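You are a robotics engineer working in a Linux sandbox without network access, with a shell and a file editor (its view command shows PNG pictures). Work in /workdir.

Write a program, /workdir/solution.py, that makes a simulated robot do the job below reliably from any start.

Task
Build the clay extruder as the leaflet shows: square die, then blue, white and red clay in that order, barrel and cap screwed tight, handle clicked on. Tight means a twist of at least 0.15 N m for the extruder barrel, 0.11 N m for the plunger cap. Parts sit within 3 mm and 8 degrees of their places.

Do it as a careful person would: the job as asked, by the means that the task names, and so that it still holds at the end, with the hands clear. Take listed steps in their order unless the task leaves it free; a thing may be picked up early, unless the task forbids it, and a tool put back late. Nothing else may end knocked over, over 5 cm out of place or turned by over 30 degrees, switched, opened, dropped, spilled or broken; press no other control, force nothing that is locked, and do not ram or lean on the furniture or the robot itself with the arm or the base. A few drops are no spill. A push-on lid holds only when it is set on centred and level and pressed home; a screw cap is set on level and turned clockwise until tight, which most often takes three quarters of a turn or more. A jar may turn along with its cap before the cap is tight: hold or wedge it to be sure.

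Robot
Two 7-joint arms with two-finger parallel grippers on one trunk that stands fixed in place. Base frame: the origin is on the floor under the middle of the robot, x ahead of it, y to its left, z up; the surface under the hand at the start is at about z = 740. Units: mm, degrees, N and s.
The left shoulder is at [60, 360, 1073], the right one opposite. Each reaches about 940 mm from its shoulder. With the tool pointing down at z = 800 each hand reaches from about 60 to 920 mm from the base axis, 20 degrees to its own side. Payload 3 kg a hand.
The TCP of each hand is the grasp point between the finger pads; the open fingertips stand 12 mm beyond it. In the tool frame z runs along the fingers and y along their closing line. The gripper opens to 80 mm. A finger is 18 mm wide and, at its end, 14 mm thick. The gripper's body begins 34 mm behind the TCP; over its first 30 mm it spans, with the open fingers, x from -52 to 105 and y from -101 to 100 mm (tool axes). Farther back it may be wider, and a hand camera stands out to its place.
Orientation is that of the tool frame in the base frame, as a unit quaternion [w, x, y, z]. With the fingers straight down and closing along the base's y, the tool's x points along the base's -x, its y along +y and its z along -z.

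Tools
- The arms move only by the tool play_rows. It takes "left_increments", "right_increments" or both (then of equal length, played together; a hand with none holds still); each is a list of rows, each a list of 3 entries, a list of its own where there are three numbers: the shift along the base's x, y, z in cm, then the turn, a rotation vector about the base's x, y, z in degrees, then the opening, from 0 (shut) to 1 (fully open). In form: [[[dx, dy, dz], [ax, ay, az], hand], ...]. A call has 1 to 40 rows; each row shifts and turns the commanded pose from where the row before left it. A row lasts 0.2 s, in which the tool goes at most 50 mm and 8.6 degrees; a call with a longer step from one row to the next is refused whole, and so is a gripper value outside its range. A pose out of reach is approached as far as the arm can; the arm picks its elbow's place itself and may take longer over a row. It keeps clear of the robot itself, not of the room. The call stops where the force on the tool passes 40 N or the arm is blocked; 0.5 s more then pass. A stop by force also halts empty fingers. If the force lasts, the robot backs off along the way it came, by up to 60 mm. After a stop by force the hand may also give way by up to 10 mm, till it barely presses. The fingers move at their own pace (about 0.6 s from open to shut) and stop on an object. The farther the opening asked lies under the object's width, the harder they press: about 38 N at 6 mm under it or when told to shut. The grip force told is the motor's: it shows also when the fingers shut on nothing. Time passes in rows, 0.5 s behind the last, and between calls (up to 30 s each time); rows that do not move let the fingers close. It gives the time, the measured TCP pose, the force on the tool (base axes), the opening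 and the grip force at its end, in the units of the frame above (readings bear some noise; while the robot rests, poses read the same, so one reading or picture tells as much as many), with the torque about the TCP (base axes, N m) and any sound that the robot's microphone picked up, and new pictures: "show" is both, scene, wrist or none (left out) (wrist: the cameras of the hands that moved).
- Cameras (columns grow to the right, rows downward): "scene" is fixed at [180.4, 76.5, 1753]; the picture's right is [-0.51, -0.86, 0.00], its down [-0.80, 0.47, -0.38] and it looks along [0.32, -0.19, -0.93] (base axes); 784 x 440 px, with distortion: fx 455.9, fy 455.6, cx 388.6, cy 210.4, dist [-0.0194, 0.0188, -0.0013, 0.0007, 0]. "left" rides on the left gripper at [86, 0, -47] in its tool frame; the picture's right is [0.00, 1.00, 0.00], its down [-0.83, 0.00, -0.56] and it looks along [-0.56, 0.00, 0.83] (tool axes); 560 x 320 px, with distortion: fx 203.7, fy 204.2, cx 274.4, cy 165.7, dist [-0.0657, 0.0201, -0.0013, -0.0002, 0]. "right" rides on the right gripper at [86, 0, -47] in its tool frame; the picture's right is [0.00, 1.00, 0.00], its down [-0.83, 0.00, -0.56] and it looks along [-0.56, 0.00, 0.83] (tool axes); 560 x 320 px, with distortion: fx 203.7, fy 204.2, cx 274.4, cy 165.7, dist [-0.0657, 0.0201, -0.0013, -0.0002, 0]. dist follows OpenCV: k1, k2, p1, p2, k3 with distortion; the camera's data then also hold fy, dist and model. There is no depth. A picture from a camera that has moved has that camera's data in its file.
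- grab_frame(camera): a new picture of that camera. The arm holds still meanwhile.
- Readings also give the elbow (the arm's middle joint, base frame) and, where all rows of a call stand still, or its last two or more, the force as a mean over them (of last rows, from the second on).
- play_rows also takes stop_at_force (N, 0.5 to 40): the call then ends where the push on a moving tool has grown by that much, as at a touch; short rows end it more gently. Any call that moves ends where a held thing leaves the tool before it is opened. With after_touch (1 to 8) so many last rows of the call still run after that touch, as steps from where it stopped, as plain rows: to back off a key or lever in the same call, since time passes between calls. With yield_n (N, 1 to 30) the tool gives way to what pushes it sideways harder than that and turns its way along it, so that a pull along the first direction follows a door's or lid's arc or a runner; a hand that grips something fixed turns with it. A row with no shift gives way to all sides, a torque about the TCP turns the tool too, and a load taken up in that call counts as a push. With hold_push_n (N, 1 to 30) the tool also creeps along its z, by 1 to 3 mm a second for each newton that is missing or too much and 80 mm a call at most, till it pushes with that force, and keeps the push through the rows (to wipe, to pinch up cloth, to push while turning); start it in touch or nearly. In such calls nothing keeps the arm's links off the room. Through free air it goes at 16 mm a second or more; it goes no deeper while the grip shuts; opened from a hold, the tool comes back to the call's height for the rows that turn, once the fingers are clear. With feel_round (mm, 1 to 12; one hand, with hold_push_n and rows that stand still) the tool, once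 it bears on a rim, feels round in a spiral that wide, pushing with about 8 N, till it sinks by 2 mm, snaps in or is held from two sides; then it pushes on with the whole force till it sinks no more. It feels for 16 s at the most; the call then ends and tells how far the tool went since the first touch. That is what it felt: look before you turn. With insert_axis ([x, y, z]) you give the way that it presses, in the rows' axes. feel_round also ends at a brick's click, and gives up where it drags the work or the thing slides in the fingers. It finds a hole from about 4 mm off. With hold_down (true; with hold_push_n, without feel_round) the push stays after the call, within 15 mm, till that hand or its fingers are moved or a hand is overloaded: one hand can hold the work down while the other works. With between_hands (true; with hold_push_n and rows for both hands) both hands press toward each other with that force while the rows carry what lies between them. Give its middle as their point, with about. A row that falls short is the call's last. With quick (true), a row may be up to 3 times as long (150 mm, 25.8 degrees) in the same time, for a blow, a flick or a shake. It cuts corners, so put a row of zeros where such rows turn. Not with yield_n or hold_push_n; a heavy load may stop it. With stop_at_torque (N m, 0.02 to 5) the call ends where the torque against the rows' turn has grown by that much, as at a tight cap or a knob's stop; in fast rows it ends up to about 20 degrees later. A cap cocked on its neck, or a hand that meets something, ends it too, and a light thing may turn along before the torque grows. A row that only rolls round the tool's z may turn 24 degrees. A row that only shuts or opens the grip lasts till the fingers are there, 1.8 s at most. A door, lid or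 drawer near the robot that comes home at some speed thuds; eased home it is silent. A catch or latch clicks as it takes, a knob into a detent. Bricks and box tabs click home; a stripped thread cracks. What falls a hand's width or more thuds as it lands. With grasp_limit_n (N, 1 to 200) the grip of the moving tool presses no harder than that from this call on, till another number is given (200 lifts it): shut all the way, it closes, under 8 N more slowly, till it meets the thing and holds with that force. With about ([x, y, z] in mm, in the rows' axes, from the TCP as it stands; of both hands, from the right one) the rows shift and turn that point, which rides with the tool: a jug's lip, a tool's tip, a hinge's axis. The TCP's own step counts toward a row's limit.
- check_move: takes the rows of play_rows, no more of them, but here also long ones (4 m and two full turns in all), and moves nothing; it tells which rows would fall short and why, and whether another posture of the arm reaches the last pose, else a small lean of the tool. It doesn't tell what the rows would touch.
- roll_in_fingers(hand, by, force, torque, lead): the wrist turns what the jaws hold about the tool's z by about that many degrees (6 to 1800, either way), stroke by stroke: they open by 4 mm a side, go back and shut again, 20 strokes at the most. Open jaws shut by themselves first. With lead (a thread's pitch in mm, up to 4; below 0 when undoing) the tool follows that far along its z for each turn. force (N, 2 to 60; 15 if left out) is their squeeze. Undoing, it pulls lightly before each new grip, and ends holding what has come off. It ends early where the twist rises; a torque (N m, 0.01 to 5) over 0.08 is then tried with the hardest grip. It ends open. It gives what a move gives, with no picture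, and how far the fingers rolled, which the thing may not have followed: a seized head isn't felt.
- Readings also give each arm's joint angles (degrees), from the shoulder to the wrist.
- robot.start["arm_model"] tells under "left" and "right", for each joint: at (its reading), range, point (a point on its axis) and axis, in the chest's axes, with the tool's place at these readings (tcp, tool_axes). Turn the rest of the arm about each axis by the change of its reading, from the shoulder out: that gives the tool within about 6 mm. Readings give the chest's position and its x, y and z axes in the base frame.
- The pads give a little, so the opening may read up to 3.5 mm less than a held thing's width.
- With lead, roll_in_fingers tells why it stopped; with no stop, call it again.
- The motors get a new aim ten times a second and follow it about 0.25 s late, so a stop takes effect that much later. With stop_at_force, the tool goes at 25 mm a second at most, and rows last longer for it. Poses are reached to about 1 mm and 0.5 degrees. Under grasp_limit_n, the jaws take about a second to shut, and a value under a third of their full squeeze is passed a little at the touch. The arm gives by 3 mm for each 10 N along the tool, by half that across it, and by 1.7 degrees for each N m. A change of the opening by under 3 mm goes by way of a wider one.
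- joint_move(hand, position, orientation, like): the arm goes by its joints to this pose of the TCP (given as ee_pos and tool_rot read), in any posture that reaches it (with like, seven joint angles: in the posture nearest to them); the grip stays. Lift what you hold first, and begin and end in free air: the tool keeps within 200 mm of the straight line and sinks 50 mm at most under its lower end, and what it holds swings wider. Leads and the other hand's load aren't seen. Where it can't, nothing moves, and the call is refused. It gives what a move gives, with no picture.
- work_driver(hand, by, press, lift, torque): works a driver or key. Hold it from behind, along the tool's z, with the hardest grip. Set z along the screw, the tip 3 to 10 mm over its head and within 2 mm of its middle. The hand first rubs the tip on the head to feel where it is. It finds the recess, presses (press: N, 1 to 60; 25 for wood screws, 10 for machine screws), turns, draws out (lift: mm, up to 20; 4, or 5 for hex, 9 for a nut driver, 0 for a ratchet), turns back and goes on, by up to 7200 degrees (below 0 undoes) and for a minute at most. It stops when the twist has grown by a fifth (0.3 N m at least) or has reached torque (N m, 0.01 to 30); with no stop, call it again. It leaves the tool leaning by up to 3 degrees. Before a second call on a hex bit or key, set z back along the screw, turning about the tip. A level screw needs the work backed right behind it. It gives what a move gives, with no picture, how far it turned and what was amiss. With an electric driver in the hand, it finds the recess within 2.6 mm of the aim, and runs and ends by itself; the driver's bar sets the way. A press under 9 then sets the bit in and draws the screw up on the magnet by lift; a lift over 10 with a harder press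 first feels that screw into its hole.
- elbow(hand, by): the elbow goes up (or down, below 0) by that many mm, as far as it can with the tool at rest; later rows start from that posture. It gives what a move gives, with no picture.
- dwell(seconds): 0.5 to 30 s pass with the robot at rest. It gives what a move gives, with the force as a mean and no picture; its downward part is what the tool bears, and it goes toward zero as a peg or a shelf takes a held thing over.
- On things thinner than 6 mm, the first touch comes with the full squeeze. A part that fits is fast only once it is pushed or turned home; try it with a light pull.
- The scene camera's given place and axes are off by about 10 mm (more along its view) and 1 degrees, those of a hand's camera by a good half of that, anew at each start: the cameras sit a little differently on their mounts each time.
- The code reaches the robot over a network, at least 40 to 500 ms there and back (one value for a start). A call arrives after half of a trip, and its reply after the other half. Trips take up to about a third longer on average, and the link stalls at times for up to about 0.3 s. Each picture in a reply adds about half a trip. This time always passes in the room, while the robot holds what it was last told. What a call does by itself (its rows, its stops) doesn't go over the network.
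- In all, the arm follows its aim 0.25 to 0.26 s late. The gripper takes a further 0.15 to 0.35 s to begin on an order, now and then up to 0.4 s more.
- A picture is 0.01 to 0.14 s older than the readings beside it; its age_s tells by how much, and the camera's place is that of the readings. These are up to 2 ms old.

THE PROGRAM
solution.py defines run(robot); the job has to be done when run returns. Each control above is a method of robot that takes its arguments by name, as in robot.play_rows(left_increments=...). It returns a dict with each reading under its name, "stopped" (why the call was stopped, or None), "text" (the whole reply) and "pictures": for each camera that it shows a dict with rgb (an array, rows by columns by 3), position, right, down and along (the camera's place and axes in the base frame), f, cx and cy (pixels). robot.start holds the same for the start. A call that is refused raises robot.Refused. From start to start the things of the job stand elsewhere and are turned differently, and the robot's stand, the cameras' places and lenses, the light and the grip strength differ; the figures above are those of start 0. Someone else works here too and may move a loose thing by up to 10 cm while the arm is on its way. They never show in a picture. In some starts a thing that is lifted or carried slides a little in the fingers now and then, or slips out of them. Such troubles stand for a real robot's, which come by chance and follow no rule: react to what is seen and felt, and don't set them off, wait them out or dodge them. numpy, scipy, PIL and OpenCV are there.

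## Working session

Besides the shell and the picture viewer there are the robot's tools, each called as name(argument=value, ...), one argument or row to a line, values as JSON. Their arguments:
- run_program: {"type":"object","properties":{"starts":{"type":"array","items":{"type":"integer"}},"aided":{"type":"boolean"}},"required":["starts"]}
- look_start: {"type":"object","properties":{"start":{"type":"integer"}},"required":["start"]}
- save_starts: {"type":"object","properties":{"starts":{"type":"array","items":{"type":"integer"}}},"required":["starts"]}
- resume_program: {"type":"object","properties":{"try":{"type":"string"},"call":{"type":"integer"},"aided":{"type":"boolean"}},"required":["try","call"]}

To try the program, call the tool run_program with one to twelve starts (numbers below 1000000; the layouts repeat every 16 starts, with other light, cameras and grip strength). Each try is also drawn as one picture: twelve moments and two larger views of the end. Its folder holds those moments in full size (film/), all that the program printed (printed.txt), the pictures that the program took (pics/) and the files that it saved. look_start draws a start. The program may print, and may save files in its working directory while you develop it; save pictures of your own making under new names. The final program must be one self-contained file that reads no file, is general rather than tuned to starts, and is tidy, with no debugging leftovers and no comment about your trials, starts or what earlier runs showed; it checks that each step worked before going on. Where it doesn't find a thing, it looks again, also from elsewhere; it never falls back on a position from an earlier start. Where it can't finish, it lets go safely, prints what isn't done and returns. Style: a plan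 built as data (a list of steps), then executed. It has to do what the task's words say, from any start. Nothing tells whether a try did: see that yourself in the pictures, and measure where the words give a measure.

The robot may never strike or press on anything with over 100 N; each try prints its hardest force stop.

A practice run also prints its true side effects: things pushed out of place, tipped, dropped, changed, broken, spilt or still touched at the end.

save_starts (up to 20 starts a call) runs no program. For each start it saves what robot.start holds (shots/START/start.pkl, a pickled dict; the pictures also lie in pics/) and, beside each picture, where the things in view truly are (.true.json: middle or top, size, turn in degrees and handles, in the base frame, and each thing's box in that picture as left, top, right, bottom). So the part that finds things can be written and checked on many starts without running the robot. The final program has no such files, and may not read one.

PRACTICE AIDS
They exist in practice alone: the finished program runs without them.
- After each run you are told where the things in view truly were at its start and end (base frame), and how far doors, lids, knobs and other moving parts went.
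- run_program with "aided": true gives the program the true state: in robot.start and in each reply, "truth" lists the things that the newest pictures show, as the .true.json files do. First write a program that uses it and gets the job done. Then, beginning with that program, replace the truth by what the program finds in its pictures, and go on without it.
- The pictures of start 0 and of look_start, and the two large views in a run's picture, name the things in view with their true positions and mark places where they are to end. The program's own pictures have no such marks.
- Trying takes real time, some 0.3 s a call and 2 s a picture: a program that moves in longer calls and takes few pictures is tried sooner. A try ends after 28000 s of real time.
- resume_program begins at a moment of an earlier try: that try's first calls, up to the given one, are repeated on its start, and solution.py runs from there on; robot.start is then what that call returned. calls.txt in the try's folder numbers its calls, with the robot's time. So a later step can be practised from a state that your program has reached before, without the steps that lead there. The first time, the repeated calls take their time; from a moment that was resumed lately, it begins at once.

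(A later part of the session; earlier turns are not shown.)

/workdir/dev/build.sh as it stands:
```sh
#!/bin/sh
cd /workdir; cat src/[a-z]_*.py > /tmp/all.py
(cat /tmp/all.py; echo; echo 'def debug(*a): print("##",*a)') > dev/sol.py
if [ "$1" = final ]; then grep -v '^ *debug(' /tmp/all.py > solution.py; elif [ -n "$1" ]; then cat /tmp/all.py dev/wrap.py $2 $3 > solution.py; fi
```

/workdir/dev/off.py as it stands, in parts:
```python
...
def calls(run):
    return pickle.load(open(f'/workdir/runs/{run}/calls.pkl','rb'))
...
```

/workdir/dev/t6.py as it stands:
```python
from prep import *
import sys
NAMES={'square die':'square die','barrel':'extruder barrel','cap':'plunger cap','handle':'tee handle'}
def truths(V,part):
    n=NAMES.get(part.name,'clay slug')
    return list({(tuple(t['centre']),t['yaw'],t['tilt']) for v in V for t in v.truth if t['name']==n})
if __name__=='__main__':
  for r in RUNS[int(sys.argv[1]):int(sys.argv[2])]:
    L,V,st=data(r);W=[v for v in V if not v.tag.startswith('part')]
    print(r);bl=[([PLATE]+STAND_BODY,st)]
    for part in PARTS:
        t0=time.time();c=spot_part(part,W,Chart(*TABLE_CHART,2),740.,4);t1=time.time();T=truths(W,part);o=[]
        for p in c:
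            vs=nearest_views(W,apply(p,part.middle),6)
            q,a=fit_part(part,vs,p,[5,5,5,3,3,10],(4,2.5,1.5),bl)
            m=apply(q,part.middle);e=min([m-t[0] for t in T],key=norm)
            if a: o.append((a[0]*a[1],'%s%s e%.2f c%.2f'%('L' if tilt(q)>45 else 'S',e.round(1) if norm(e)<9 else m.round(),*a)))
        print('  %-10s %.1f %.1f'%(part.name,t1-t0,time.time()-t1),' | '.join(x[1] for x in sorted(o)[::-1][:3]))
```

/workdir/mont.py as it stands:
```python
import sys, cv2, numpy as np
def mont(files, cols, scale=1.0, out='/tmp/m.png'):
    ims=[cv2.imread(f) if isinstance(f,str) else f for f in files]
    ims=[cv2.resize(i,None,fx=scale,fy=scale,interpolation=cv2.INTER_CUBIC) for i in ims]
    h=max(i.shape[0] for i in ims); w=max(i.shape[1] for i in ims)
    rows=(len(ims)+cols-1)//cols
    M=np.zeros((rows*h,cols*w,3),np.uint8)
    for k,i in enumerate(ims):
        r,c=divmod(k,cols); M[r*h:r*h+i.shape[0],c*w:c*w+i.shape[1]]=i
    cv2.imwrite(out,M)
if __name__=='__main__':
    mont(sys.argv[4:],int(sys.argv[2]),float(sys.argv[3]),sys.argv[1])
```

```bash
cd /workdir && cat src/g_handle.py src/h_steps.py src/z_run.py dev/wrap.py
```

```text
# ---------------------------------------------------------------------------- handling parts

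@dataclass
class Transfer:
    """One way to take a part and to bring it to a goal without a change of grip."""
    cost: float
    arm: Arm
    grip: Grip
    opening: float
    grasp: np.ndarray      # the tool's pose on the part
    held: np.ndarray       # the part's pose in the tool's frame
    goal: np.ndarray


def transfers(arms, part, place, goal, at_start, at_goal):
    """The ways to bring a part from a pose to a goal, the easiest first, given the reliefs at both."""
    if not part.period:
        place = pose(place[:3, 3], swing(Z, place[:3, 2])) @ spin(bearing(place[:, 2]))
    ends = [place, place @ pose(2 * part.middle, 180 * X)][:1 + part.two_ended]
    turns = np.arange(0, 360, 180 if tilt(goal) > 45 else part.period or YAW_STEP)
    goals = np.array([nudged(goal, turn=turn * Z, pivot=part.middle) for turn in turns])
    found = []
    for grip in part.grips:
        pitches = np.arange(-grip.max_pitch, grip.max_pitch + 1, 7.5)
        options = [(raised(end @ grip.tool(roll, pitch), lift), end, lift) for end, roll, pitch, lift
                   in product(ends, grip.rolls, pitches, (0, 3, 5) if tilt(place) > 45 else (0,))]
        options = [option for option in options if option[0][2, 2] < -0.6 and abs(option[0][2, 1]) < 0.4]
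        if not options:
            continue
        grasps, lifts = np.array([option[0] for option in options]), np.array([option[2] for option in options])
        helds = inv(grasps) @ np.array([option[1] for option in options])
        releases = goals[None] @ inv(helds)[:, None]
        _, first, same = np.unique(releases.reshape(-1, 16).round(2) + 0.0, True, True, axis=0)
        releases = releases.reshape(-1, 4, 4)[first]
        twist = np.degrees(np.arccos(np.clip(np.einsum('gk,ok->og', goals[:, :3, 0], (grasps @ helds)[:, :3, 0]), -1, 1)))
        for arm in arms:
            openings = np.minimum(grip.width + np.array([24, 14]), FULL_OPENING)
            taking = np.array([arm.strain(grasps, at_start, opening) for opening in openings]) + [[0], [1]]
            giving, needed = np.full(len(releases), np.inf), np.unique(same.reshape(twist.shape)[taking.min(0) < np.inf])
            giving[needed] = np.maximum(*[arm.strain(raised(releases[needed], lift), at_goal, openings[1])
                                          for lift in (12, 45)])
            costs = giving[same].reshape(twist.shape) + twist / 400
            totals = costs.min(1) + taking.min(0) + grip.cost + lifts / 3 + 6 * abs(grasps[:, 2, 1])
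            found += [Transfer(totals[k], arm, grip, openings[taking[:, k].argmin()], grasps[k], helds[k],
                               goals[costs[k].argmin()]) for k in np.flatnonzero(totals < np.inf)]
    return sorted(found, key=lambda transfer: transfer.cost)


def check_grip(arm, part, width):
    if abs(arm.width - width + 1) > 3:
        raise Failed(f'the fingers shut to {arm.width:.0f} mm, not on the {part.name}')


def pick_up(work, part, ways):
    """Takes the part by the first of the transfers whose start can be reached, and gives that transfer."""
    relief = work.relief()
    for way in ways[:12]:
        arm, top = way.arm, apply(work.places[part], part.corners)[:, 2].max()
        arm.opening = way.opening
        with suppress(NoWay):
            work.go(arm, [raised(way.grasp, top + 28 - way.grasp[2, 3])], relief)
            break
    else:
        raise NoWay(f'no free way to the {part.name}')
    views, blockers = [arm.picture()], work.blockers(part)
    seen = fit_part(part, views, work.places[part], (0.5, 0.5, 0.2, 0.2, 0.2, 1), (2, 1.5), blockers)
    debug('hover', part.name, (seen - work.places[part])[:3, 3].round(1), round(agreement(part, views, seen, blockers), 2))
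    if agreement(part, views, seen, blockers) < GLIMPSED:
        raise Failed(f'the {part.name} is no longer where it was')
    arm.glide(raised(way.grasp, 5), 5, stop_at_force=6)
    if arm.tool[2, 3] > way.grasp[2, 3] + 8 or arm.lower(way.grasp) and arm.tool[2, 3] > way.grasp[2, 3] + 3:
        raise Failed(f'the fingers met something on the way to the {part.name}')
    offset = inv(arm.tool) @ way.grasp
    arm.set_opening(0, part.squeeze)
    check_grip(arm, part, way.grip.width)
    arm.part, arm.held = part, pose(offset[:3, 3] * (1, 0, 1), turn_between(pose(), offset) * Y) @ way.held
    work.last_seen[part] = work.places.pop(part)[:3, 3]
    arm.glide(raised(arm.tool, 30), 5, stop_at_force=15)
    return way


def carry(work, arm, goal):
    """Brings the held part over its goal and sees how it sits in the fingers."""
    part = arm.part
    work.go(arm, [raised(goal, lift) @ inv(arm.held) for lift in (25, 45)], work.relief())
    work.last_seen[part] = goal[:3, 3]
    held, score = measure_held(part, arm.picture(), arm.held)
    debug('held', part.name, 'foot', (held - arm.held)[:3, 3].round(1), 'turn', turn_between(arm.held, held).round(1), round(score, 2))
    if score < GLIMPSED:
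        raise Failed(f'the {part.name} does not sit in the fingers as it should')
    arm.held = held


def feed(arm, mouth, depth):
    """Lowers the held part through an opening till it is that deep or rests. Gives the depth reached."""
    foot = arm.held[:3, 3]

    def reached():
        return mouth[2, 3] - apply(arm.tool, foot)[2]

    arm.glide(raised(mouth, 5) @ inv(arm.held), 4, stop_at_force=6)
    arm.settle(raised(mouth, 4) @ inv(arm.held), 0.35, foot)
    met = arm.lower(raised(mouth, -depth) @ inv(arm.held), foot)
    debug('feed', arm.part.name, met, round(reached(), 1), 'of', depth, (arm.tool @ arm.held - mouth)[:2, 3].round(1))
    if met and reached() < 2.3:
        arm.play([arm.tool] * 3, hold_push_n=6, feel_round=4, insert_axis=[0, 0, -1])
        debug('felt', round(reached(), 1), (arm.tool @ arm.held - mouth)[:2, 3].round(1))
    return reached()


def put_down(work, arm, spot):
    part = arm.part
    carry(work, arm, spot)
    arm.lower(raised(spot, -3) @ inv(arm.held), arm.held[:3, 3])
    work.note(part, arm.tool @ arm.held)
    arm.let_go()


def free_spots(work):
    """Upright poses on the bare wood with room all round, the handiest first."""
    chart, cup = Relief.chart, work.stand[:3, 3]
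    free = work.bare & (work.relief().heights <= work.table)
    room = cv2.distanceTransform(free.astype(np.uint8), cv2.DIST_L2, 5) * chart.pitch
    points = cup + level((-220, 40), (-300, 240), 0, 20)
    points = points[(chart.read(room, points) > 35) & (norm(points - cup, axis=1) > 170) & (points[:, 1] > work.wall + 130)]
    spots = []
    for point in sorted(points, key=lambda point: norm(point[:2] - (600, -200)) - 3 * min(chart.read(room, point), 70)):
        if len(spots) < 5 and all(norm(point - other) > 70 for other in spots):
            spots.append(point)
    return [pose((*point[:2], work.table)) for point in spots]


def ways_aside(work, part, goal, later):
    """Transfers to a free spot from which the part can be brought to the goal, given the relief by then."""
    place, relief = work.places[part], work.relief(part)
    attitudes = [pose()] + [spin(yaw) @ part.stances[-1][0] for yaw in (0, 45, 90, 135) if part.two_ended and tilt(place) > 45]
    best, chosen = np.inf, []
    for spot, attitude in product(free_spots(work), attitudes):
        onward = transfers(work.arms, part, spot @ attitude, goal, later, later)
        if onward and (ways := transfers(work.arms, part, place, spot @ attitude, relief, relief)):
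            if ways[0].cost + onward[0].cost < best:
                best, chosen = ways[0].cost + onward[0].cost, ways
            if onward[0].cost < 6:
                break
    return chosen


def move_aside(work, part, ways):
    if not ways:
        raise Failed(f'the {part.name} lies where it cannot be gripped')
    way = pick_up(work, part, ways)
    debug('aside', part.name, way.arm.side, round(way.cost, 1), way.goal[:3, 3].round(), round(tilt(way.goal)))
    put_down(work, way.arm, way.goal)


def fetch(work, part, goal):
    """Finds the part and brings it over the goal. Gives the arm and the goal as turned for it."""
    for _ in range(2):
        work.locate(part)
        relief = work.relief(part)
        if ways := transfers(work.arms, part, work.places[part], goal, relief, relief):
            way = pick_up(work, part, ways)
            debug('way', part.name, way.arm.side, round(way.cost, 1), 'pitch', round(180 - tilt(way.arm.held)), 'open', way.opening)
            carry(work, way.arm, way.goal)
            return way.arm, way.goal
        move_aside(work, part, ways_aside(work, part, goal, relief))
    raise Failed(f'the {part.name} cannot be brought to its place')


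# ---------------------------------------------------------------------------- the steps

THREAD_PITCH = 1.5
AWKWARD = 8  # the cost of a transfer with little room


@dataclass(frozen=True)
class Seat:
    """Heights over the table of a part's foot: at the opening that takes it, and in its place."""
    part: Part
    mouth: float
    home: float


def at_height(work, height):
    """A pose on the stand's axis, with x along the stand's front edge."""
    return raised(work.stand, height) @ spin(90)


def mount(work, seat, place=None):
    work.fixtures[seat.part] = seat.part.pieces, at_height(work, seat.home) if place is None else place


def clear_the_way(work, seats):
    """Moves the parts aside that would be hard to take once the extruder stands tall beside them."""
    for number, seat in enumerate(seats[1:], 1):
        part, goal = seat.part, at_height(work, seat.mouth)
        built = [(earlier.part.pieces, at_height(work, earlier.home)) for earlier in seats[:number]]
        left = [(later.part.pieces, work.places[later.part]) for later in seats[number + 1:] if later.part in work.places]
        later = Relief(work.table, work.backdrop, work.wall, [*work.fixtures.values(), *built, *left])

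        def cost():
            ways = transfers(work.arms, part, work.places[part], goal, later, later) if part in work.places else []
            return ways[0].cost if ways else np.inf

        if cost() > AWKWARD:
            work.locate(part)
            if cost() > AWKWARD and (ways := ways_aside(work, part, goal, later)) and ways[0].cost < cost() - 2:
                move_aside(work, part, ways)


def look_into(work, seat):
    point = at_height(work, seat.mouth)[:3, 3]
    return work.look(work.nearest_arm(point), point, 180, -34, 115, overhead=True)


def drop_in(work, seat):
    """Feeds a part into the opening as far as the fingers allow, and lets it drop."""
    part = seat.part
    arm, mouth = fetch(work, part, at_height(work, seat.mouth))
    tips = apply(inv(arm.held), finger_points(arm.width))[:, 2].min()
    depth = feed(arm, mouth, tips - 1.2)
    if depth < min(tips - 3, 2.3):
        raise Failed(f'the {part.name} does not go in')
    arm.let_go()
    view = look_into(work, seat)
    home = at_height(work, seat.home)
    if part is DIE:
        place, score = measure_part(part, [view], home, work.table)
        debug('die', (place - home)[:3, 3].round(1), round(tilt(place)), round(wrapped(bearing(place[:, 0]), 90)), round(score, 2))
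    else:
        tones = sample(view.tones, view.project(apply(home, np.vstack([circle(r, 20, 12) for r in (2, 5)])))).T
        debug('bore', tones.mean(1).round(2), COLOURS[part.pieces[0].colour](*tones).mean().round(2))


def grip_mounted(work, part, height, width, pitch, travel):
    """Grips a part that stands on the stand's axis, so that the hand can turn it clockwise that far."""
    place, relief = work.fixtures[part][1], work.relief()
    grips = [pose(place[:3, 3] + (height - 3) * Z) @ facing(yaw, pitch) @ pose(-3 * Z) for yaw in YAWS]
    lower = Relief(work.table, work.backdrop, work.wall, [t for t in work.things() if t[0] is not part.pieces])
    options = []
    for arm in work.arms:
        joints = arm.linkage.solve(np.array(grips))
        costs = arm.linkage.strain(joints, lower, width + 17)
        for k, grip in enumerate(grips):
            swept = np.arange(k, k - travel // YAW_STEP - 1, -1)
            if abs(np.diff(joints[swept], axis=0)).max() < 45:
                options.append((costs[swept].max() + costs[k] / 10, arm, grip))
    for cost, arm, grip in sorted(options, key=lambda option: option[0])[:8]:
        arm.opening = width + 17
        with suppress(NoWay):
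            if cost < np.inf:
                work.go(arm, [raised(grip, part.length - height + 28)], relief)
                break
    else:
        raise NoWay(f'no way to grip the {part.name}')
    if arm.glide(raised(grip, 4), 5, stop_at_force=6)['stopped']:
        raise Failed(f'the fingers met something on the way to the {part.name}')
    arm.lower(grip)
    arm.settle(grip, 0.35)
    arm.set_opening(0)
    check_grip(arm, part, width)
    return arm


def turn_clockwise(arm, axis, angle, step, **options):
    """Turns the hand about the upright line through a point."""
    start = arm.tool
    pivot = apply(inv(start), axis)
    return arm.play([nudged(start, turn=-turn * Z, pivot=pivot) for turn in np.arange(step, angle + 0.1, step)], **options)


def set_on(work, seat):
    """Stands a threaded part on the start of its thread."""
    arm, mouth = fetch(work, seat.part, at_height(work, seat.mouth))
    depth = feed(arm, mouth, seat.mouth - seat.home)
    if depth < 2.3:
        raise Failed(f'the {seat.part.name} does not go on')
    arm.let_go()
    mount(work, seat, raised(mouth, -depth))


def screw_down(work, seat, height, width, torque):
    """Starts the thread under a light push and runs the part down in the fingers."""
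    part = seat.part
    arm = grip_mounted(work, part, height, width, 0, 150)
    start = arm.tool[2, 3]
    turn_clockwise(arm, arm.tool[:3, 3], 144, 12, hold_push_n=6, stop_at_torque=torque)
    for _ in range(4):
        reply = arm.call('roll_in_fingers', hand=arm.side, by=1200, force=15, torque=torque, lead=THREAD_PITCH)
        debug('roll', reply['stopped'], reply.get('fingers rolled'), round(arm.tool[2, 3] - start, 1))
        if reply['stopped']:
            break
    arm.set_opening(width + 17)
    mount(work, seat)


def tighten(work, part, height, width, pitch, torque):
    """Turns a part on with the hardest grip till it resists with that torque."""
    for _ in range(6):
        arm = grip_mounted(work, part, height, width, pitch, 45)
        reply = turn_clockwise(arm, np.r_[work.stand[:2, 3], arm.tool[2, 3]], 45, 1.5, stop_at_torque=torque)
        debug('tighten', part.name, reply['stopped'], arm.read('ft_torque'), arm.read('force'))
        arm.let_go()
        if reply['stopped']:
            return
    raise Failed(f'the {part.name} does not get tight')


def click_on(work, seat):
    """Presses the handle on till it snaps, and tries it with a light pull."""
    arm, mouth = fetch(work, seat.part, at_height(work, seat.mouth))
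    depth = feed(arm, mouth, seat.mouth - seat.home + 2)
    reply = arm.play([arm.tool] * 4, hold_push_n=12, insert_axis=[0, 0, -1])
    debug('press', reply.get('heard'), (arm.tool @ arm.held)[2, 3].round(1))
    arm.glide(raised(arm.tool, 2.5))
    idle = arm.read('force')[2]
    reply = arm.glide(raised(arm.tool, 4), 0.5, stop_at_force=4)
    debug('pull', reply['stopped'], arm.read('force'), (arm.tool @ arm.held)[2, 3].round(1))
    arm.let_go()
    mount(work, seat, raised(mouth, seat.home - seat.mouth))


# ---------------------------------------------------------------------------- the plan

SEATS = {seat.part: seat for seat in [
    Seat(DIE, RIM_HEIGHT, 42), Seat(BARREL, RIM_HEIGHT, 48), Seat(BLUE, 153, 48), Seat(WHITE, 153, 68),
    Seat(RED, 153, 88), Seat(CAP, 153, 143.5), Seat(HANDLE, 226.5, 218)]}
PLAN = [
    ('find the stand and the parts', Workplace.take_stock),
    ('lay the square die in the cup', drop_in, SEATS[DIE]),
    ('clear the way', clear_the_way, [SEATS[part] for part in PARTS[1:]]),
    ('stand the barrel in the cup', set_on, SEATS[BARREL]),
    ('screw the barrel down', screw_down, SEATS[BARREL], 88, 26, 0.22),
    ('drop in the blue clay', drop_in, SEATS[BLUE]),
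    ('drop in the white clay', drop_in, SEATS[WHITE]),
    ('drop in the red clay', drop_in, SEATS[RED]),
    ('set the cap on the barrel', set_on, SEATS[CAP]),
    ('screw the cap down', screw_down, SEATS[CAP], 70.5, 16, 0.12),
    ('tighten the cap and the barrel', tighten, CAP, 14, 36, -45, 0.3),
    ('click the handle on', click_on, SEATS[HANDLE]),
]
ATTEMPTS = 4


def recover(work):
    for arm in work.arms:
        with suppress(Failed, work.robot.Refused):
            if arm.part:
                put_down(work, arm, free_spots(work)[0])
            elif arm.opening == 0:
                arm.let_go()


def attempt(work, name, action, *arguments):
    for _ in range(ATTEMPTS):
        try:
            debug('STEP', name)
            action(work, *arguments)
            return True
        except (Failed, work.robot.Refused) as trouble:
            print(f'{name}: {trouble}')
            debug('TROUBLE', trouble)
            recover(work)
    return False


def run(robot):
    work = Workplace(robot)
    for number, step in enumerate(PLAN):
        if not attempt(work, *step):
            print('Not done:', '; '.join(name for name, *_ in PLAN[number:]))
            break
    for arm in work.arms:
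        with suppress(Failed, robot.Refused):
            work.park(arm)

# ---- dev wrapper
import pickle as _pk, traceback as _tb, time as _time
_LOG=[]; _OUT=open('out.txt','w')
def note(*a):
    print(*a,file=_OUT); _OUT.flush()
def debug(*a):
    note('##',*a)
    if a[0]=='STEP': _P.tag=a[1]
class _Proxy:
    def __init__(s,r): s._r=r; s.start=r.start; s.Refused=r.Refused; s.n=0; s.last=dict(r.start); s.truth={}; s.tag=''; _LOG.append(('start',{},r.start,''))
    def __getattr__(s,name):
        def f(**k):
            s.n+=1
            try: rep=getattr(s._r,name)(**k)
            except s._r.Refused as e:
                _LOG.append((name,k,('refused',str(e)),s.tag)); note(f'[{s.n}]',name,'REFUSED',e); raise
            _LOG.append((name,k,rep,s.tag))
            o={a:b for a,b in k.items() if 'increm' not in a and a not in('hand','position','orientation','like')}
            side=k.get('hand') or k.get('camera') or ('left' if 'left_increments' in k else 'right')
            if name=='grab_frame':
                note(f'[{s.n}] PIC',side,[(t['name'][:8],t['centre'],t['yaw'],t['tilt']) for t in rep.get('truth') or [] if any(w in t['name'] for w in('square','slug','barrel','cap','handle')) and s.truth.get(t['name']+str(t['centre']))!=(t['yaw'],t['tilt'])])
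                for t in rep.get('truth') or []: s.truth[t['name']+str(t['centre'])]=(t['yaw'],t['tilt'])
            elif name=='check_move':
                if any('fall' in a for a in rep): note(f'[{s.n}] check',rep['text'][:260].replace('\n',' '))
            else:
                ex={a:b for a,b in rep.items() if not a.startswith(('left','right','chest','text','truth','pictures','stops so far')) and a!='t' and b is not None}
                note(f'[{s.n}] {rep["t"]:.0f}s',name[:4],side[0],len(k.get(side+'_increments',[])),o or '',rep[side+'_ee_pos'],'F',rep[side+'_force'],'Tz',rep[side+'_ft_torque'][2],'w',rep[side+'_grip_width'],'E',int(rep[side+'_elbow'][1]),ex or '')
            return rep
        return f
_run=run
def run(robot):
    global _P
    _P=_Proxy(robot); t=_time.time(); c=_time.process_time()
    try: globals().get('experiment',_run)(_P)
    except BaseException:
        note(_tb.format_exc()); print(_tb.format_exc()[-600:])
    finally:
        _pk.dump(_LOG,open('calls.pkl','wb')); print('calls',_P.n,'real',round(_time.time()-t),'cpu',round(_time.process_time()-c))
```

```bash
cd /workdir && cat dev/off.py dev/prep.py dev/t11.py dev/t14.py; cat runs/018_start47/out.txt | cut -c1-220 | sed -n 300,420p
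```

```text
import sys,pickle,time
sys.path[:0]=['/workdir','/workdir/dev']
from sol import *
from mont import mont
def toolof(r,s):
    T=np.eye(4);q=r[s+'_tool_rot'];T[:3,:3]=Rotation.from_quat([*q[1:],q[0]]).as_matrix();T[:3,3]=r[s+'_ee_pos'];return T
def load(f,fixes=None):
    fixes=fixes or {'left':np.zeros(9),'right':np.zeros(9)};V=[]
    for l in pickle.load(open(f,'rb')):
        if l['cam']=='scene': continue
        v=View(l['pic'],toolof(l['read'],l['cam']),l['read'][l['cam']+'_grip_width'],fixes[l['cam']]);v.tag,v.side,v.truth=l['tag'],l['cam'],l['truth'];V.append(v)
    return V,fixes
def draw(v,items,scale=1,crop=None):
    im=cv2.resize(v.rgb[...,::-1].astype('u1'),None,fx=scale,fy=scale,interpolation=cv2.INTER_CUBIC);c=None
    for pieces,place in items:
        P=outline(pieces,place,v)[0]
        px=(v.project(apply(place,P))+.5)*scale-.5
        if c is None: c=(v.project(apply(place,np.vstack([p.corners for p in pieces]).mean(0)))+.5)*scale
        for x,y in px.round().astype(int): im[y,x]=(255,0,255)
    if crop: im=cv2.getRectSubPix(im,(crop,crop),tuple(np.round(c)+.5))
    return im
class FakeRobot:
    class Refused(Exception): pass
    def __init__(s,L): s.L=L; s.start=L[0][2]; s.i=0
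    def __getattr__(s,name):
        def f(**k):
            s.i+=1; n,kk,r,t=s.L[s.i]
            assert n==name,(s.i,n,name)
            if isinstance(r,tuple): raise s.Refused(r[1])
            return r
        return f
def calls(run):
    return pickle.load(open(f'/workdir/runs/{run}/calls.pkl','rb'))
def views_of(run,fixes=None):
    L=calls(run);fixes=fixes or {'left':np.zeros(9),'right':np.zeros(9)};V=[];last=dict(L[0][2])
    for i,(n,k,r,t) in enumerate(L):
        if isinstance(r,tuple): continue
        if n=='grab_frame':
            c=k['camera'];v=View(r['pictures'][c],toolof(last,c),last[c+'_grip_width'],fixes[c]);v.tag,v.side,v.truth,v.n,v.width=t,c,r.get('truth') or [],i,last[c+'_grip_width'];V.append(v)
        elif n!='check_move': last.update(r)
    return L,V,fixes
# calibrate each data run once, cache fixes + stand
from off import *
import glob,os
RUNS=['013_start7','015_start10']+[os.path.basename(p) for p in sorted(glob.glob('/workdir/runs/01[67]_*'))]
def calibrate(run):
    L,V,fx=views_of(run)
    S=V[:9];C=[v for v in V if v.tag=='stand'];fixes=[fx['right'],fx['left']]
    st,score=spot_stand(S,740.)
    st,_=fit_stand(S,st,fixes,(5,4,3,2))
    for k in range(1,len(C)+1): st,_=fit_stand(S+C[:k],st,fixes,(6,3))
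    st,fit=fit_stand(S+C,st,fixes,(3,2,1.5,1.5))
    return st,fx,fit
def data(run):
    st,fx,fit=pickle.load(open('/tmp/cal.pkl','rb'))[run]
    L,V,fx=views_of(run,fx)
    return L,V,st
if __name__=='__main__':
    out={}
    for r in RUNS:
        out[r]=calibrate(r);print(r,out[r][0][:3,3].round(1),round(bearing(out[r][0][:,0]),1),round(out[r][2],2),[f[6:].round(1) for f in out[r][1].values()])
    pickle.dump(out,open('/tmp/cal.pkl','wb'))
from t6 import *
import os
SE={DIE:56,BARREL:56,BLUE:153,WHITE:153,RED:153,CAP:153,HANDLE:226.5}
def world(r):
    L,V,st=data(r);W=[v for v in V if not v.tag.startswith('part')]
    w=Workplace(FakeRobot(L));w.stand=st;f='/tmp/w_%s.pkl'%r
    w.fixtures['stand']=[PLATE]+STAND_BODY,st
    if not os.path.exists(f):
        w.survey=lambda:W;w.measure_stand=lambda v:[];w.take_stock()
        pickle.dump((w.bare,w.wall,w.backdrop,w.fixtures['tile'][1],[w.places[p] for p in PARTS]),open(f,'wb'))
    w.bare,w.wall,w.backdrop,tile,pl=pickle.load(open(f,'rb'));w.fixtures['tile']=TILE,tile
    for p,q in zip(PARTS,pl): w.note(p,q)
    return w
if __name__=='__main__':
  for r in RUNS[int(sys.argv[1]):int(sys.argv[2])]:
    w=world(r);st=w.stand;w0=world(r);del w0.places[DIE];o=[]
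    def d(ws): return '%s c%.1f p%.0f w%d'%(ws[0].arm.side[0],ws[0].cost,180-tilt(ws[0].held),ws[0].grip.width) if ws else 'NONE'
    for part in PARTS:
        g=raised(st,SE[part])@spin(90);R=w.relief(part);t0=time.time()
        if 60<tilt(w.places[part])<85:
            p=w.places[part];m=apply(p,part.middle);w.places[part]=w0.places[part]=pose((*m[:2],749.5),bearing(p[:,2])*Z)@LYING@pose(-part.middle)
        ws=transfers(w.arms,part,w.places[part],g,R,R);o.append(d(ws));t1=time.time()
        if not ws or ws[0].cost>7:
            print(r,part.name,(w.places[part]-st)[:3,3].round(),round(bearing(w.places[part][:,0])),round(tilt(w.places[part])),'direct',d(ws),'| aside now',d(ways_aside(w,part,g,R)),'| early',d(ways_aside(w0,part,g,R)) if part is not DIE else '',round(t1-t0,1),round(time.time()-t1))
        del w.places[part]
        if part is BARREL: w.fixtures[part]=part.pieces,raised(st,48)
        if part is CAP: w.fixtures[part]=part.pieces,raised(st,143.5)
    print(r,' | '.join(o))
from off import *
import sys
def held_views(run):
    L,V,fx=views_of(run)
    return [v for v in V if v.width<30 or 66<v.width<72]
ims=[]
for run in sys.argv[1:]:
    for v in held_views(run):
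        ims.append(cv2.resize(v.rgb[110:320,170:380,::-1].astype('u1'),None,fx=1.6,fy=1.6,interpolation=cv2.INTER_CUBIC));cv2.putText(ims[-1],str(v.n),(5,20),0,.6,(255,255,255))
mont(ims,5,1)
[259] PIC right []
[260] 475s join r 0  [446.2, -448.8, 940.3] F [-0.2, 0.4, -0.4] Tz 0.02 w 79.9 E -370 
[261] PIC right []
[262] 478s join r 0  [462.9, -421.6, 996.3] F [-0.6, 0.1, 0.0] Tz 0.0 w 79.9 E -355 
[263] PIC right []
[264] 481s join r 0  [559.1, -457.4, 811.8] F [0.7, 0.7, 0.0] Tz 0.04 w 79.9 E -391 
[265] PIC right []
[266] 485s join r 0  [552.4, -474.6, 841.2] F [-0.6, 0.0, 0.2] Tz 0.01 w 79.9 E -400 
[267] PIC right []
## examine blue clay [ 546.5 -483.4  749.9] 0 0.96
[268] 487s play r 1  [552.4, -474.6, 841.3] F [-0.2, -0.9, 0.7] Tz -0.01 w 43.1 E -400 
[269] 489s join r 0  [546.8, -482.5, 787.3] F [-0.4, -0.6, 0.2] Tz 0.06 w 43.1 E -409 
[270] PIC right []
## hover blue clay [-0.8  1.6  0.7] 0.96
[271] 491s play r 5 {'stop_at_force': 6} [545.8, -483.9, 766.5] F [1.0, -0.9, -0.8] Tz -0.01 w 43.1 E -408 
[272] 491s play r 1 {'stop_at_force': 4} [546.4, -482.2, 764.0] F [0.2, 0.3, 0.7] Tz 0.0 w 43.1 E -411 
[273] 492s play r 1 {'stop_at_force': 4} [546.0, -483.1, 761.5] F [-0.4, 0.2, -0.6] Tz 0.0 w 43.1 E -409 
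[274] 493s play r 1 {'stop_at_force': 4} [547.3, -483.8, 760.4] F [-0.3, -0.1, -1.3] Tz -0.02 w 43.1 E -410 
[275] 495s play r 3 {'grasp_limit_n': 25} [547.1, -482.8, 760.3] F [-0.7, 0.1, 0.2] Tz -0.03 w 18.1 E -410 
[276] 497s play r 6 {'stop_at_force': 15} [546.5, -483.3, 790.5] F [-0.4, -0.2, -0.5] Tz 0.02 w 18.1 E -406 
## way blue clay right 2.3 pitch 7 open 43.0
[277] 498s play r 2  [546.5, -483.0, 820.8] F [-0.4, 0.4, -0.3] Tz 0.01 w 18.1 E -404 
[278] 500s join r 0  [560.0, -80.4, 939.2] F [-0.7, -1.2, -0.7] Tz 0.03 w 18.1 E -281 
[279] PIC right [('clay slu', [560.0, -80.0, 929.0], -80.0, 0)]
## held blue clay foot [ 4.7 -1.  -1.7] turn [ 0.9  6.6 -0.2] 0.63
[280] 502s play r 6 {'stop_at_force': 6} [562.5, -82.0, 918.2] F [-0.4, -0.2, 0.3] Tz 0.03 w 18.1 E -274 
[281] 503s play r 1  [562.5, -81.9, 918.2] F [0.8, -0.2, 0.4] Tz -0.01 w 18.1 E -274 
[282] 504s play r 1  [562.3, -81.9, 917.1] F [0.2, 1.4, -0.3] Tz -0.01 w 18.1 E -274 
[283] 505s play r 1 {'stop_at_force': 4} [562.1, -82.9, 914.6] F [0.5, 0.2, -0.5] Tz 0.01 w 18.1 E -272 
[284] 506s play r 1 {'stop_at_force': 4} [562.4, -81.6, 912.7] F [0.5, 0.5, 0.3] Tz -0.01 w 18.1 E -270 {'stopped': "stopped in row 1 (right hand): the force on the tool changed by as much as was asked; the commanded pos
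## feed blue clay True 0.6 of 4.52840652614509 [-0.1  0.6]
[285] 511s play r 3 {'hold_push_n': 6, 'feel_round': 4, 'insert_axis': [0, 0, -1]} [558.7, -79.7, 907.0] F [-0.5, 0.4, 1.4] Tz -0.01 w 18.1 E -271 {'stopped': 'stopped in row 3 (right hand): it sank and bears again, or i
## felt 6.3 [-3.8  2.4]
[286] 512s play r 3 {'grasp_limit_n': 200} [558.7, -79.6, 907.0] F [0.7, -0.7, 0.1] Tz 0.01 w 35.5 E -271 {'heard': 'thud'}
[287] 514s play r 1  [558.7, -79.7, 907.0] F [-0.4, -0.5, 0.6] Tz 0.02 w 79.6 E -271 
[288] 519s join r 0  [515.6, -70.1, 915.4] F [0.4, 1.0, 0.0] Tz 0.0 w 79.6 E -283 
[289] PIC right [('clay slu', [560.0, -79.0, 798.0], -74.0, 0)]
## bore [-1.33 -0.33  0.72] 0.99
## STEP drop in the white clay
[290] 520s play r 1  [515.9, -70.3, 921.1] F [0.1, -0.6, -0.7] Tz -0.01 w 79.6 E -287 
[291] 522s join r 0  [544.0, -188.9, 922.5] F [0.2, 0.0, -0.4] Tz -0.01 w 79.6 E -318 
[292] 524s play r 6  [543.3, -189.0, 815.8] F [-0.5, -0.1, -0.6] Tz 0.0 w 79.6 E -294 
[293] PIC right []
[294] 526s play r 3  [543.0, -189.0, 871.6] F [0.3, -0.9, 0.4] Tz 0.03 w 79.6 E -310 
[295] 528s join r 0  [566.0, -216.1, 871.7] F [-0.5, 0.1, -0.9] Tz -0.03 w 79.6 E -318 
[296] 530s play r 3  [565.9, -215.9, 811.9] F [-0.8, 0.1, 0.2] Tz -0.01 w 79.6 E -316 
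[297] PIC right []
## examine white clay [ 542.7 -198.9  749.9] 0 0.75
[298] 532s play r 1  [565.7, -216.1, 811.8] F [0.3, 0.1, 1.0] Tz -0.02 w 42.6 E -316 
[299] 533s join r 0  [542.9, -199.1, 787.4] F [-0.8, 0.1, 0.3] Tz -0.01 w 42.6 E -289 
[300] PIC right []
## hover white clay [-0.6  0.9  0.7] 0.91
[301] 535s play r 5 {'stop_at_force': 6} [542.5, -198.7, 765.8] F [-0.1, -0.1, -0.4] Tz -0.01 w 42.6 E -288 
[302] 536s play r 1 {'stop_at_force': 4} [543.5, -199.1, 764.0] F [-0.1, -0.8, -0.4] Tz 0.01 w 42.6 E -287 
[303] 536s play r 1 {'stop_at_force': 4} [542.0, -198.6, 761.2] F [0.7, 0.0, 0.2] Tz -0.01 w 42.6 E -286 
[304] 539s play r 3 {'grasp_limit_n': 25} [542.0, -198.6, 761.1] F [0.5, -0.4, 0.4] Tz -0.03 w 18.5 E -286 
[305] 541s play r 6 {'stop_at_force': 15} [542.3, -199.1, 791.4] F [0.3, -0.1, 0.2] Tz 0.03 w 18.5 E -294 
## way white clay right 1.5 pitch 0 open 43.0
[306] 542s play r 5  [542.5, -199.0, 911.5] F [-0.7, 0.1, -1.2] Tz -0.01 w 18.5 E -321 
[307] 544s join r 0  [558.5, -80.2, 940.2] F [0.3, -0.1, -0.6] Tz 0.02 w 18.5 E -288 
[308] PIC right [('clay slu', [559.0, -81.0, 929.0], 51.0, 0)]
## held white clay foot [ 2.5 -1.  -0.9] turn [-0.4  0.3  0. ] 0.65
[309] 547s play r 6 {'stop_at_force': 6} [562.9, -80.6, 918.1] F [0.3, 0.4, -0.3] Tz 0.0 w 18.5 E -278 
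[310] 548s play r 1  [561.9, -80.1, 917.8] F [-0.2, 0.7, -0.5] Tz -0.01 w 18.5 E -277 
[311] 549s play r 1  [562.0, -80.1, 917.8] F [-1.1, 1.1, 0.1] Tz 0.0 w 18.5 E -277 
[312] 550s play r 1  [561.4, -81.3, 917.6] F [-0.5, 0.5, 0.1] Tz 0.0 w 18.5 E -279 
[313] 550s play r 1  [561.1, -80.3, 917.8] F [-1.6, -0.3, -0.2] Tz 0.01 w 18.5 E -277 
[314] 551s play r 1  [562.1, -80.3, 917.8] F [0.2, -0.2, 0.4] Tz 0.0 w 18.5 E -276 
[315] 552s play r 1  [560.8, -80.5, 917.7] F [-0.5, 0.5, 0.1] Tz -0.02 w 18.5 E -276 
[316] 553s play r 1  [562.2, -80.5, 917.9] F [-0.2, -0.1, 0.2] Tz -0.01 w 18.5 E -277 
[317] 554s play r 1  [561.4, -81.5, 917.7] F [0.4, 0.3, -0.8] Tz -0.01 w 18.5 E -277 
[318] 554s play r 1 {'stop_at_force': 4} [561.5, -80.4, 915.4] F [0.7, 0.3, 0.1] Tz -0.01 w 18.5 E -276 
[319] 555s play r 1 {'stop_at_force': 4} [562.0, -80.4, 913.6] F [-1.6, -0.1, 1.4] Tz -0.01 w 18.5 E -276 
[320] 556s play r 1 {'stop_at_force': 4} [561.8, -80.3, 913.5] F [-0.3, -0.4, -0.5] Tz -0.01 w 18.5 E -276 {'stopped': "stopped in row 1 (right hand): the force on the tool changed by as much as was asked; the commanded 
## feed white clay True 0.2 of 6.924061653121703 [0.  0.3]
[321] 561s play r 3 {'hold_push_n': 6, 'feel_round': 4, 'insert_axis': [0, 0, -1]} [559.3, -80.4, 905.3] F [0.5, 0.4, 1.5] Tz 0.02 w 18.5 E -275 {'stopped': 'stopped in row 3 (right hand): it sank and bears again, or is 
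## felt 8.4 [-2.4  0.3]
[322] 563s play r 3 {'grasp_limit_n': 200} [559.2, -80.4, 905.2] F [1.1, 0.6, 0.3] Tz 0.01 w 35.1 E -275 
[323] 564s play r 1  [559.2, -80.3, 905.3] F [0.1, -0.6, 0.4] Tz 0.02 w 79.9 E -275 
[324] 568s join r 0  [515.1, -70.8, 914.5] F [0.1, 0.0, 0.1] Tz 0.03 w 79.9 E -282 
[325] PIC right [('clay slu', [560.0, -80.0, 798.0], -74.0, 0), ('clay slu', [560.0, -81.0, 818.0], 54.0, 0)]
## bore [-0.55 -0.16  0.28] 0.09
## STEP drop in the red clay
[326] 570s play r 1  [515.1, -71.0, 923.5] F [0.4, 0.2, 0.4] Tz 0.01 w 79.9 E -287 
[327] 572s join r 0  [491.7, -261.4, 923.5] F [-0.2, -0.2, 0.0] Tz -0.02 w 79.9 E -333 
[328] 573s play r 6  [493.0, -260.3, 817.7] F [-0.3, 0.0, 0.3] Tz 0.0 w 79.9 E -312 
[329] PIC right []
[330] 576s join r 0  [489.2, -287.4, 823.5] F [0.2, 0.0, 0.6] Tz 0.0 w 79.9 E -334 
[331] PIC right []
## examine red clay [ 478.3 -287.7  755.8] 0 0.9
[332] 580s join r 0  [429.5, -349.0, 1079.9] F [-0.2, -0.3, -0.4] Tz 0.0 w 79.9 E -361 
[333] 581s play l 1  [430.4, 349.5, 1080.1] F [0.1, -0.8, 0.2] Tz -0.01 w 42.9 E 361 
[334] joint_move REFUSED it found no way there; nothing moved
[335] joint_move REFUSED it found no way there; nothing moved
[336] joint_move REFUSED it found no way there; nothing moved
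[337] joint_move REFUSED it found no way there; nothing moved
[338] joint_move REFUSED it found no way there; nothing moved
[339] joint_move REFUSED it found no way there; nothing moved
[340] joint_move REFUSED it found no way there; nothing moved
[341] joint_move REFUSED it found no way there; nothing moved
[342] joint_move REFUSED it found no way there; nothing moved
[343] joint_move REFUSED it found no way there; nothing moved
[344] joint_move REFUSED it found no way there; nothing moved
[345] joint_move REFUSED it found no way there; nothing moved
## TROUBLE no free way to the red clay
## STEP drop in the red clay
[346] 585s join r 0  [491.4, -262.5, 818.3] F [0.3, -0.7, -1.0] Tz 0.02 w 79.9 E -319 
[347] PIC right []
[348] 588s join r 0  [488.7, -289.3, 823.5] F [0.0, 0.3, 0.2] Tz 0.01 w 79.9 E -330 
[349] PIC right []
## examine red clay [ 478.4 -287.7  755.8] 0 0.88
[350] 591s join r 0  [429.7, -348.9, 1079.9] F [0.1, 0.6, 0.2] Tz 0.0 w 79.9 E -363 
[351] joint_move REFUSED it found no way there; nothing moved
[352] joint_move REFUSED it found no way there; nothing moved
[353] joint_move REFUSED it found no way there; nothing moved
[354] joint_move REFUSED it found no way there; nothing moved
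[355] joint_move REFUSED it found no way there; nothing moved
[356] joint_move REFUSED it found no way there; nothing moved
[357] joint_move REFUSED it found no way there; nothing moved
[358] joint_move REFUSED it found no way there; nothing moved
[359] joint_move REFUSED it found no way there; nothing moved
```

```bash
cd /workdir/dev && sh build.sh && cat > t17.py <<'E'
from off import *
L=calls('018_start47')
for i in range(333,346):
    n,k,r,t=L[i]
    if n=='joint_move': print(i,k['hand'],np.round(k['position']),np.round(k['like']))
# all joint_moves of left arm in all runs which succeeded: list the positions with smallest y
import glob,os
out=[]
for p in sorted(glob.glob('/workdir/runs/01[678]_*')):
    L=calls(os.path.basename(p))
    for n,k,r,t in L:
        if n=='joint_move':
            s=1 if k['hand']=='left' else -1
            out.append((s*k['position'][1],k['hand'],np.round(k['position']).tolist(),np.round(k['like']).tolist(),isinstance(r,tuple) and r[1]))
out.sort()
for o in out[:400:12]: print(o)
print([o for o in out if o[-1] and o[0]>-250])
E
python t17.py; grep -n '##' ../runs/018_start47/out.txt | cut -c1-200 | head -70
```

```text
334 left [ 478. -288.  794.] [ 57.  62.   0.  61.   0.  56. -73.]
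335 left [ 478. -288.  794.] [ 57.  62.   0.  61.   0.  56. -58.]
336 left [ 478. -288.  794.] [ 57.  62.   0.  61.   0.  56. -88.]
337 left [ 478. -288.  794.] [57. 62.  0. 61.  0. 56. 77.]
338 left [ 478. -288.  794.] [ 57.  62.   0.  61.   0.  56. -43.]
339 left [ 478. -288.  794.] [  57.   62.    0.   61.    0.   56. -103.]
340 left [ 478. -288.  794.] [ 57.  62.   0.  61.   0.  56. -28.]
341 left [ 478. -288.  794.] [  57.   62.    0.   61.    0.   56. -118.]
342 left [ 478. -288.  809.] [57. 61.  0. 62.  0. 57. 62.]
343 left [ 478. -288.  794.] [ 57.  62.   0.  61.   0.  56. -13.]
344 left [ 478. -288.  794.] [  57.   62.    0.   61.    0.   56. -133.]
345 left [ 478. -288.  794.] [57. 62.  0. 61.  0. 56. 47.]
(-287.76359417422776, 'left', [478.0, -288.0, 793.0], [57.0, 62.0, 0.0, 61.0, 0.0, 56.0, -139.0], 'it found no way there; nothing moved')
(-287.7431119984637, 'left', [478.0, -288.0, 793.0], [57.0, 62.0, 0.0, 61.0, 0.0, 56.0, -145.0], 'it found no way there; nothing moved')
(-287.68731909861503, 'left', [478.0, -288.0, 794.0], [57.0, 62.0, 0.0, 61.0, 0.0, 56.0, -124.0], 'it found no way there; nothing moved')
(-287.6845380407951, 'left', [478.0, -288.0, 794.0], [57.0, 62.0, 0.0, 61.0, 0.0, 56.0, -133.0], 'it found no way there; nothing moved')
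(-205.74713074877562, 'right', [506.0, 206.0, 837.0], [52.0, 47.0, 0.0, 84.0, -0.0, 50.0, -40.0], False)
(-92.97949985684043, 'left', [554.0, -93.0, 895.0], [46.0, 34.0, 0.0, 96.0, -21.0, 55.0, -68.0], False)
(-80.4980778558876, 'left', [534.0, -80.0, 908.0], [43.0, 28.0, 0.0, 105.0, -0.0, 47.0, 76.0], False)
(-37.314868839055606, 'left', [627.0, -37.0, 894.0], [35.0, 36.0, 0.0, 93.0, -0.0, 51.0, -165.0], False)
(-21.80003624104454, 'right', [552.0, 22.0, 878.0], [38.0, 27.0, 0.0, 111.0, -0.0, 42.0, -109.0], False)
(0.7, 'right', [574.0, -1.0, 919.0], [44.0, 26.0, 0.0, 111.0, -35.0, 47.0, -92.0], False)
(11.1, 'right', [476.0, -11.0, 838.0], [40.0, 22.0, 0.0, 128.0, -11.0, 31.0, 0.0], False)
(27.796120051239104, 'right', [627.0, -28.0, 905.0], [30.0, 30.0, 0.0, 102.0, -0.0, 48.0, -166.0], False)
(40.6, 'left', [644.0, 41.0, 915.0], [26.0, 28.0, 0.0, 109.0, 7.0, 35.0, -52.0], False)
(51.0, 'left', [546.0, 51.0, 974.0], [31.0, 16.0, 0.0, 111.0, 1.0, 62.0, 52.0], False)
(60.32153022090438, 'left', [453.0, 60.0, 904.0], [40.0, 7.0, 0.0, 137.0, -25.0, 38.0, 110.0], False)
(66.0243561216907, 'right', [517.0, -66.0, 909.0], [36.0, 11.0, 0.0, 135.0, -65.0, 30.0, -68.0], False)
(77.1, 'right', [566.0, -77.0, 900.0], [28.0, 28.0, 0.0, 105.0, 13.0, 66.0, 13.0], False)
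(79.74674734624267, 'right', [559.0, -80.0, 940.0], [29.0, 14.0, 0.0, 121.0, -0.0, 45.0, 74.0], False)
(81.58359581780175, 'left', [482.0, 82.0, 950.0], [31.0, 1.0, 0.0, 138.0, 27.0, 37.0, 90.0], False)
(101.9, 'left', [525.0, 102.0, 857.0], [31.0, 20.0, 0.0, 147.0, -7.0, -15.0, -9.0], False)
(110.0, 'right', [440.0, -110.0, 1045.0], [29.0, -4.0, 0.0, 125.0, 10.0, 77.0, 26.0], False)
(110.0, 'right', [600.0, -110.0, 1045.0], [23.0, 18.0, 0.0, 97.0, 6.0, 80.0, 21.0], False)
(118.95576621882994, 'left', [586.0, 119.0, 898.0], [46.0, 20.0, -22.0, 121.0, 12.0, 41.0, -26.0], False)
(140.0, 'left', [440.0, 140.0, 1045.0], [26.0, -6.0, 0.0, 128.0, 9.0, 77.0, 23.0], False)
(140.0, 'left', [740.0, 140.0, 1045.0], [18.0, 32.0, 0.0, 77.0, 0.0, 71.0, 18.0], False)
(148.1755833214871, 'left', [755.0, 148.0, 862.0], [17.0, 45.0, 0.0, 82.0, 0.0, 53.0, 57.0], False)
(174.1965281784527, 'right', [606.0, -174.0, 787.0], [19.0, 32.0, 0.0, 120.0, 0.0, 27.0, -65.0], False)
(184.37865826512444, 'left', [600.0, 184.0, 886.0], [15.0, 18.0, 0.0, 128.0, 54.0, 34.0, -112.0], False)
(197.21264331190292, 'left', [589.0, 197.0, 905.0], [12.0, 15.0, 0.0, 128.0, 48.0, 42.0, -116.0], False)
(215.1542265044949, 'right', [847.0, -215.0, 833.0], [10.0, 69.0, 0.0, 43.0, -0.0, 68.0, 50.0], False)
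(227.8, 'right', [483.0, -228.0, 935.0], [17.0, -5.0, 0.0, 147.0, 1.0, 38.0, 7.0], False)
(257.4085965679231, 'left', [577.0, 257.0, 885.0], [8.0, 16.0, 0.0, 126.0, 22.0, 46.0, 51.0], False)
(277.1, 'left', [498.0, 277.0, 970.0], [11.0, -9.0, 0.0, 145.0, -4.0, 43.0, 31.0], False)
(287.5733759591262, 'right', [374.0, -288.0, 827.0], [12.0, -1.0, 0.0, 164.0, 35.0, 25.0, -141.0], False)
[]
1:## STEP find the stand and the parts
45:## STEP lay the square die in the cup
51:## examine square die [416.  196.8 761.1] 0 0.84
56:## hover square die [ 0.3 -0.9 -0.2] 0.91
62:## TROUBLE the square die slipped out of the fingers
64:## STEP lay the square die in the cup
77:## examine square die [416.6 196.4 761.1] 0 0.83
83:## hover square die [ 0.1 -1.  -0.2] 0.92
89:## way square die right 0.0 pitch 0 open 49.0
94:## held square die foot [-1.2 -1.  -1.1] turn [0.2 0.5 0.1] 0.34
95:## TROUBLE the square die does not sit in the fingers as it should
99:## held square die foot [ 2.2 -0.2 -2.3] turn [ 0.2 -0.2  0. ] 0.41
110:## STEP lay the square die in the cup
116:## examine square die [ 598.1 -277.6  742.7] 0 0.9
120:## hover square die [-0.5  0.   0.1] 0.88
126:## way square die right 0.0 pitch 0 open 49.0
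130:## held square die foot [ 1.2 -0.6  0.2] turn [-0.3  1.3  0. ] 0.92
136:## feed square die False -0.2 of 0.3944015055203043 [-0.2 -0.4]
141:## die [1.3 0.6 3.7] 14 0 0.01
142:## STEP clear the way
174:## examine white clay [ 543.2 -199.   749.7] 0 0.82
179:## examine handle [ 605.7 -174.2  749.6] 0 0.82
183:## hover handle [ 0.5 -0.1 -0.7] 0.92
189:## aside handle right 5.2 [ 600. -280.  740.] 0
192:## held handle foot [ 0.1 -0.8 -0.1] turn [ 0.2 -0.5 -0.3] 0.75
205:## STEP stand the barrel in the cup
214:## examine barrel [484.4 100.4 802.4] 0 0.93
219:## hover barrel [0.2 0.1 0.2] 0.95
225:## way barrel right 0.0 pitch 0 open 50.0
227:## TROUBLE the barrel slipped out of the fingers
229:## STEP stand the barrel in the cup
243:## examine barrel [485.  101.1 802.4] 0 0.97
248:## hover barrel [ 0.3 -0.   0.2] 0.97
254:## way barrel right 0.0 pitch 0 open 50.0
258:## held barrel foot [ 0.1 -1.1 -0. ] turn [ 0.2 -1.2 -0. ] 0.89
268:## feed barrel True 3.2 of 8.0 [2.2 0. ]
270:## STEP screw the barrel down
286:## roll None 950.0 -3.8
288:## roll the twist at the wrist rose to the torque asked for 2.0 -3.6
290:## STEP drop in the blue clay
297:## examine blue clay [ 462.  -455.5  750. ] 0 0.0
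309:## examine blue clay [ 546.5 -483.4  749.9] 0 0.96
313:## hover blue clay [-0.8  1.6  0.7] 0.96
320:## way blue clay right 2.3 pitch 7 open 43.0
324:## held blue clay foot [ 4.7 -1.  -1.7] turn [ 0.9  6.6 -0.2] 0.63
330:## feed blue clay True 0.6 of 4.52840652614509 [-0.1  0.6]
332:## felt 6.3 [-3.8  2.4]
337:## bore [-1.33 -0.33  0.72] 0.99
338:## STEP drop in the white clay
347:## examine white clay [ 542.7 -198.9  749.9] 0 0.75
351:## hover white clay [-0.6  0.9  0.7] 0.91
357:## way white clay right 1.5 pitch 0 open 43.0
361:## held white clay foot [ 2.5 -1.  -0.9] turn [-0.4  0.3  0. ] 0.65
374:## feed white clay True 0.2 of 6.924061653121703 [0.  0.3]
376:## felt 8.4 [-2.4  0.3]
381:## bore [-0.55 -0.16  0.28] 0.09
382:## STEP drop in the red clay
389:## examine red clay [ 478.3 -287.7  755.8] 0 0.9
404:## TROUBLE no free way to the red clay
405:## STEP drop in the red clay
410:## examine red clay [ 478.4 -287.7  755.8] 0 0.88
424:## TROUBLE no free way to the red clay
425:## STEP drop in the red clay
430:## examine red clay [ 478.3 -287.8  755.7] 0 0.87
444:## TROUBLE no free way to the red clay
445:## STEP drop in the red clay
450:## examine red clay [ 478.3 -287.7  755.9] 0 0.95
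464:## TROUBLE no free way to the red clay
```

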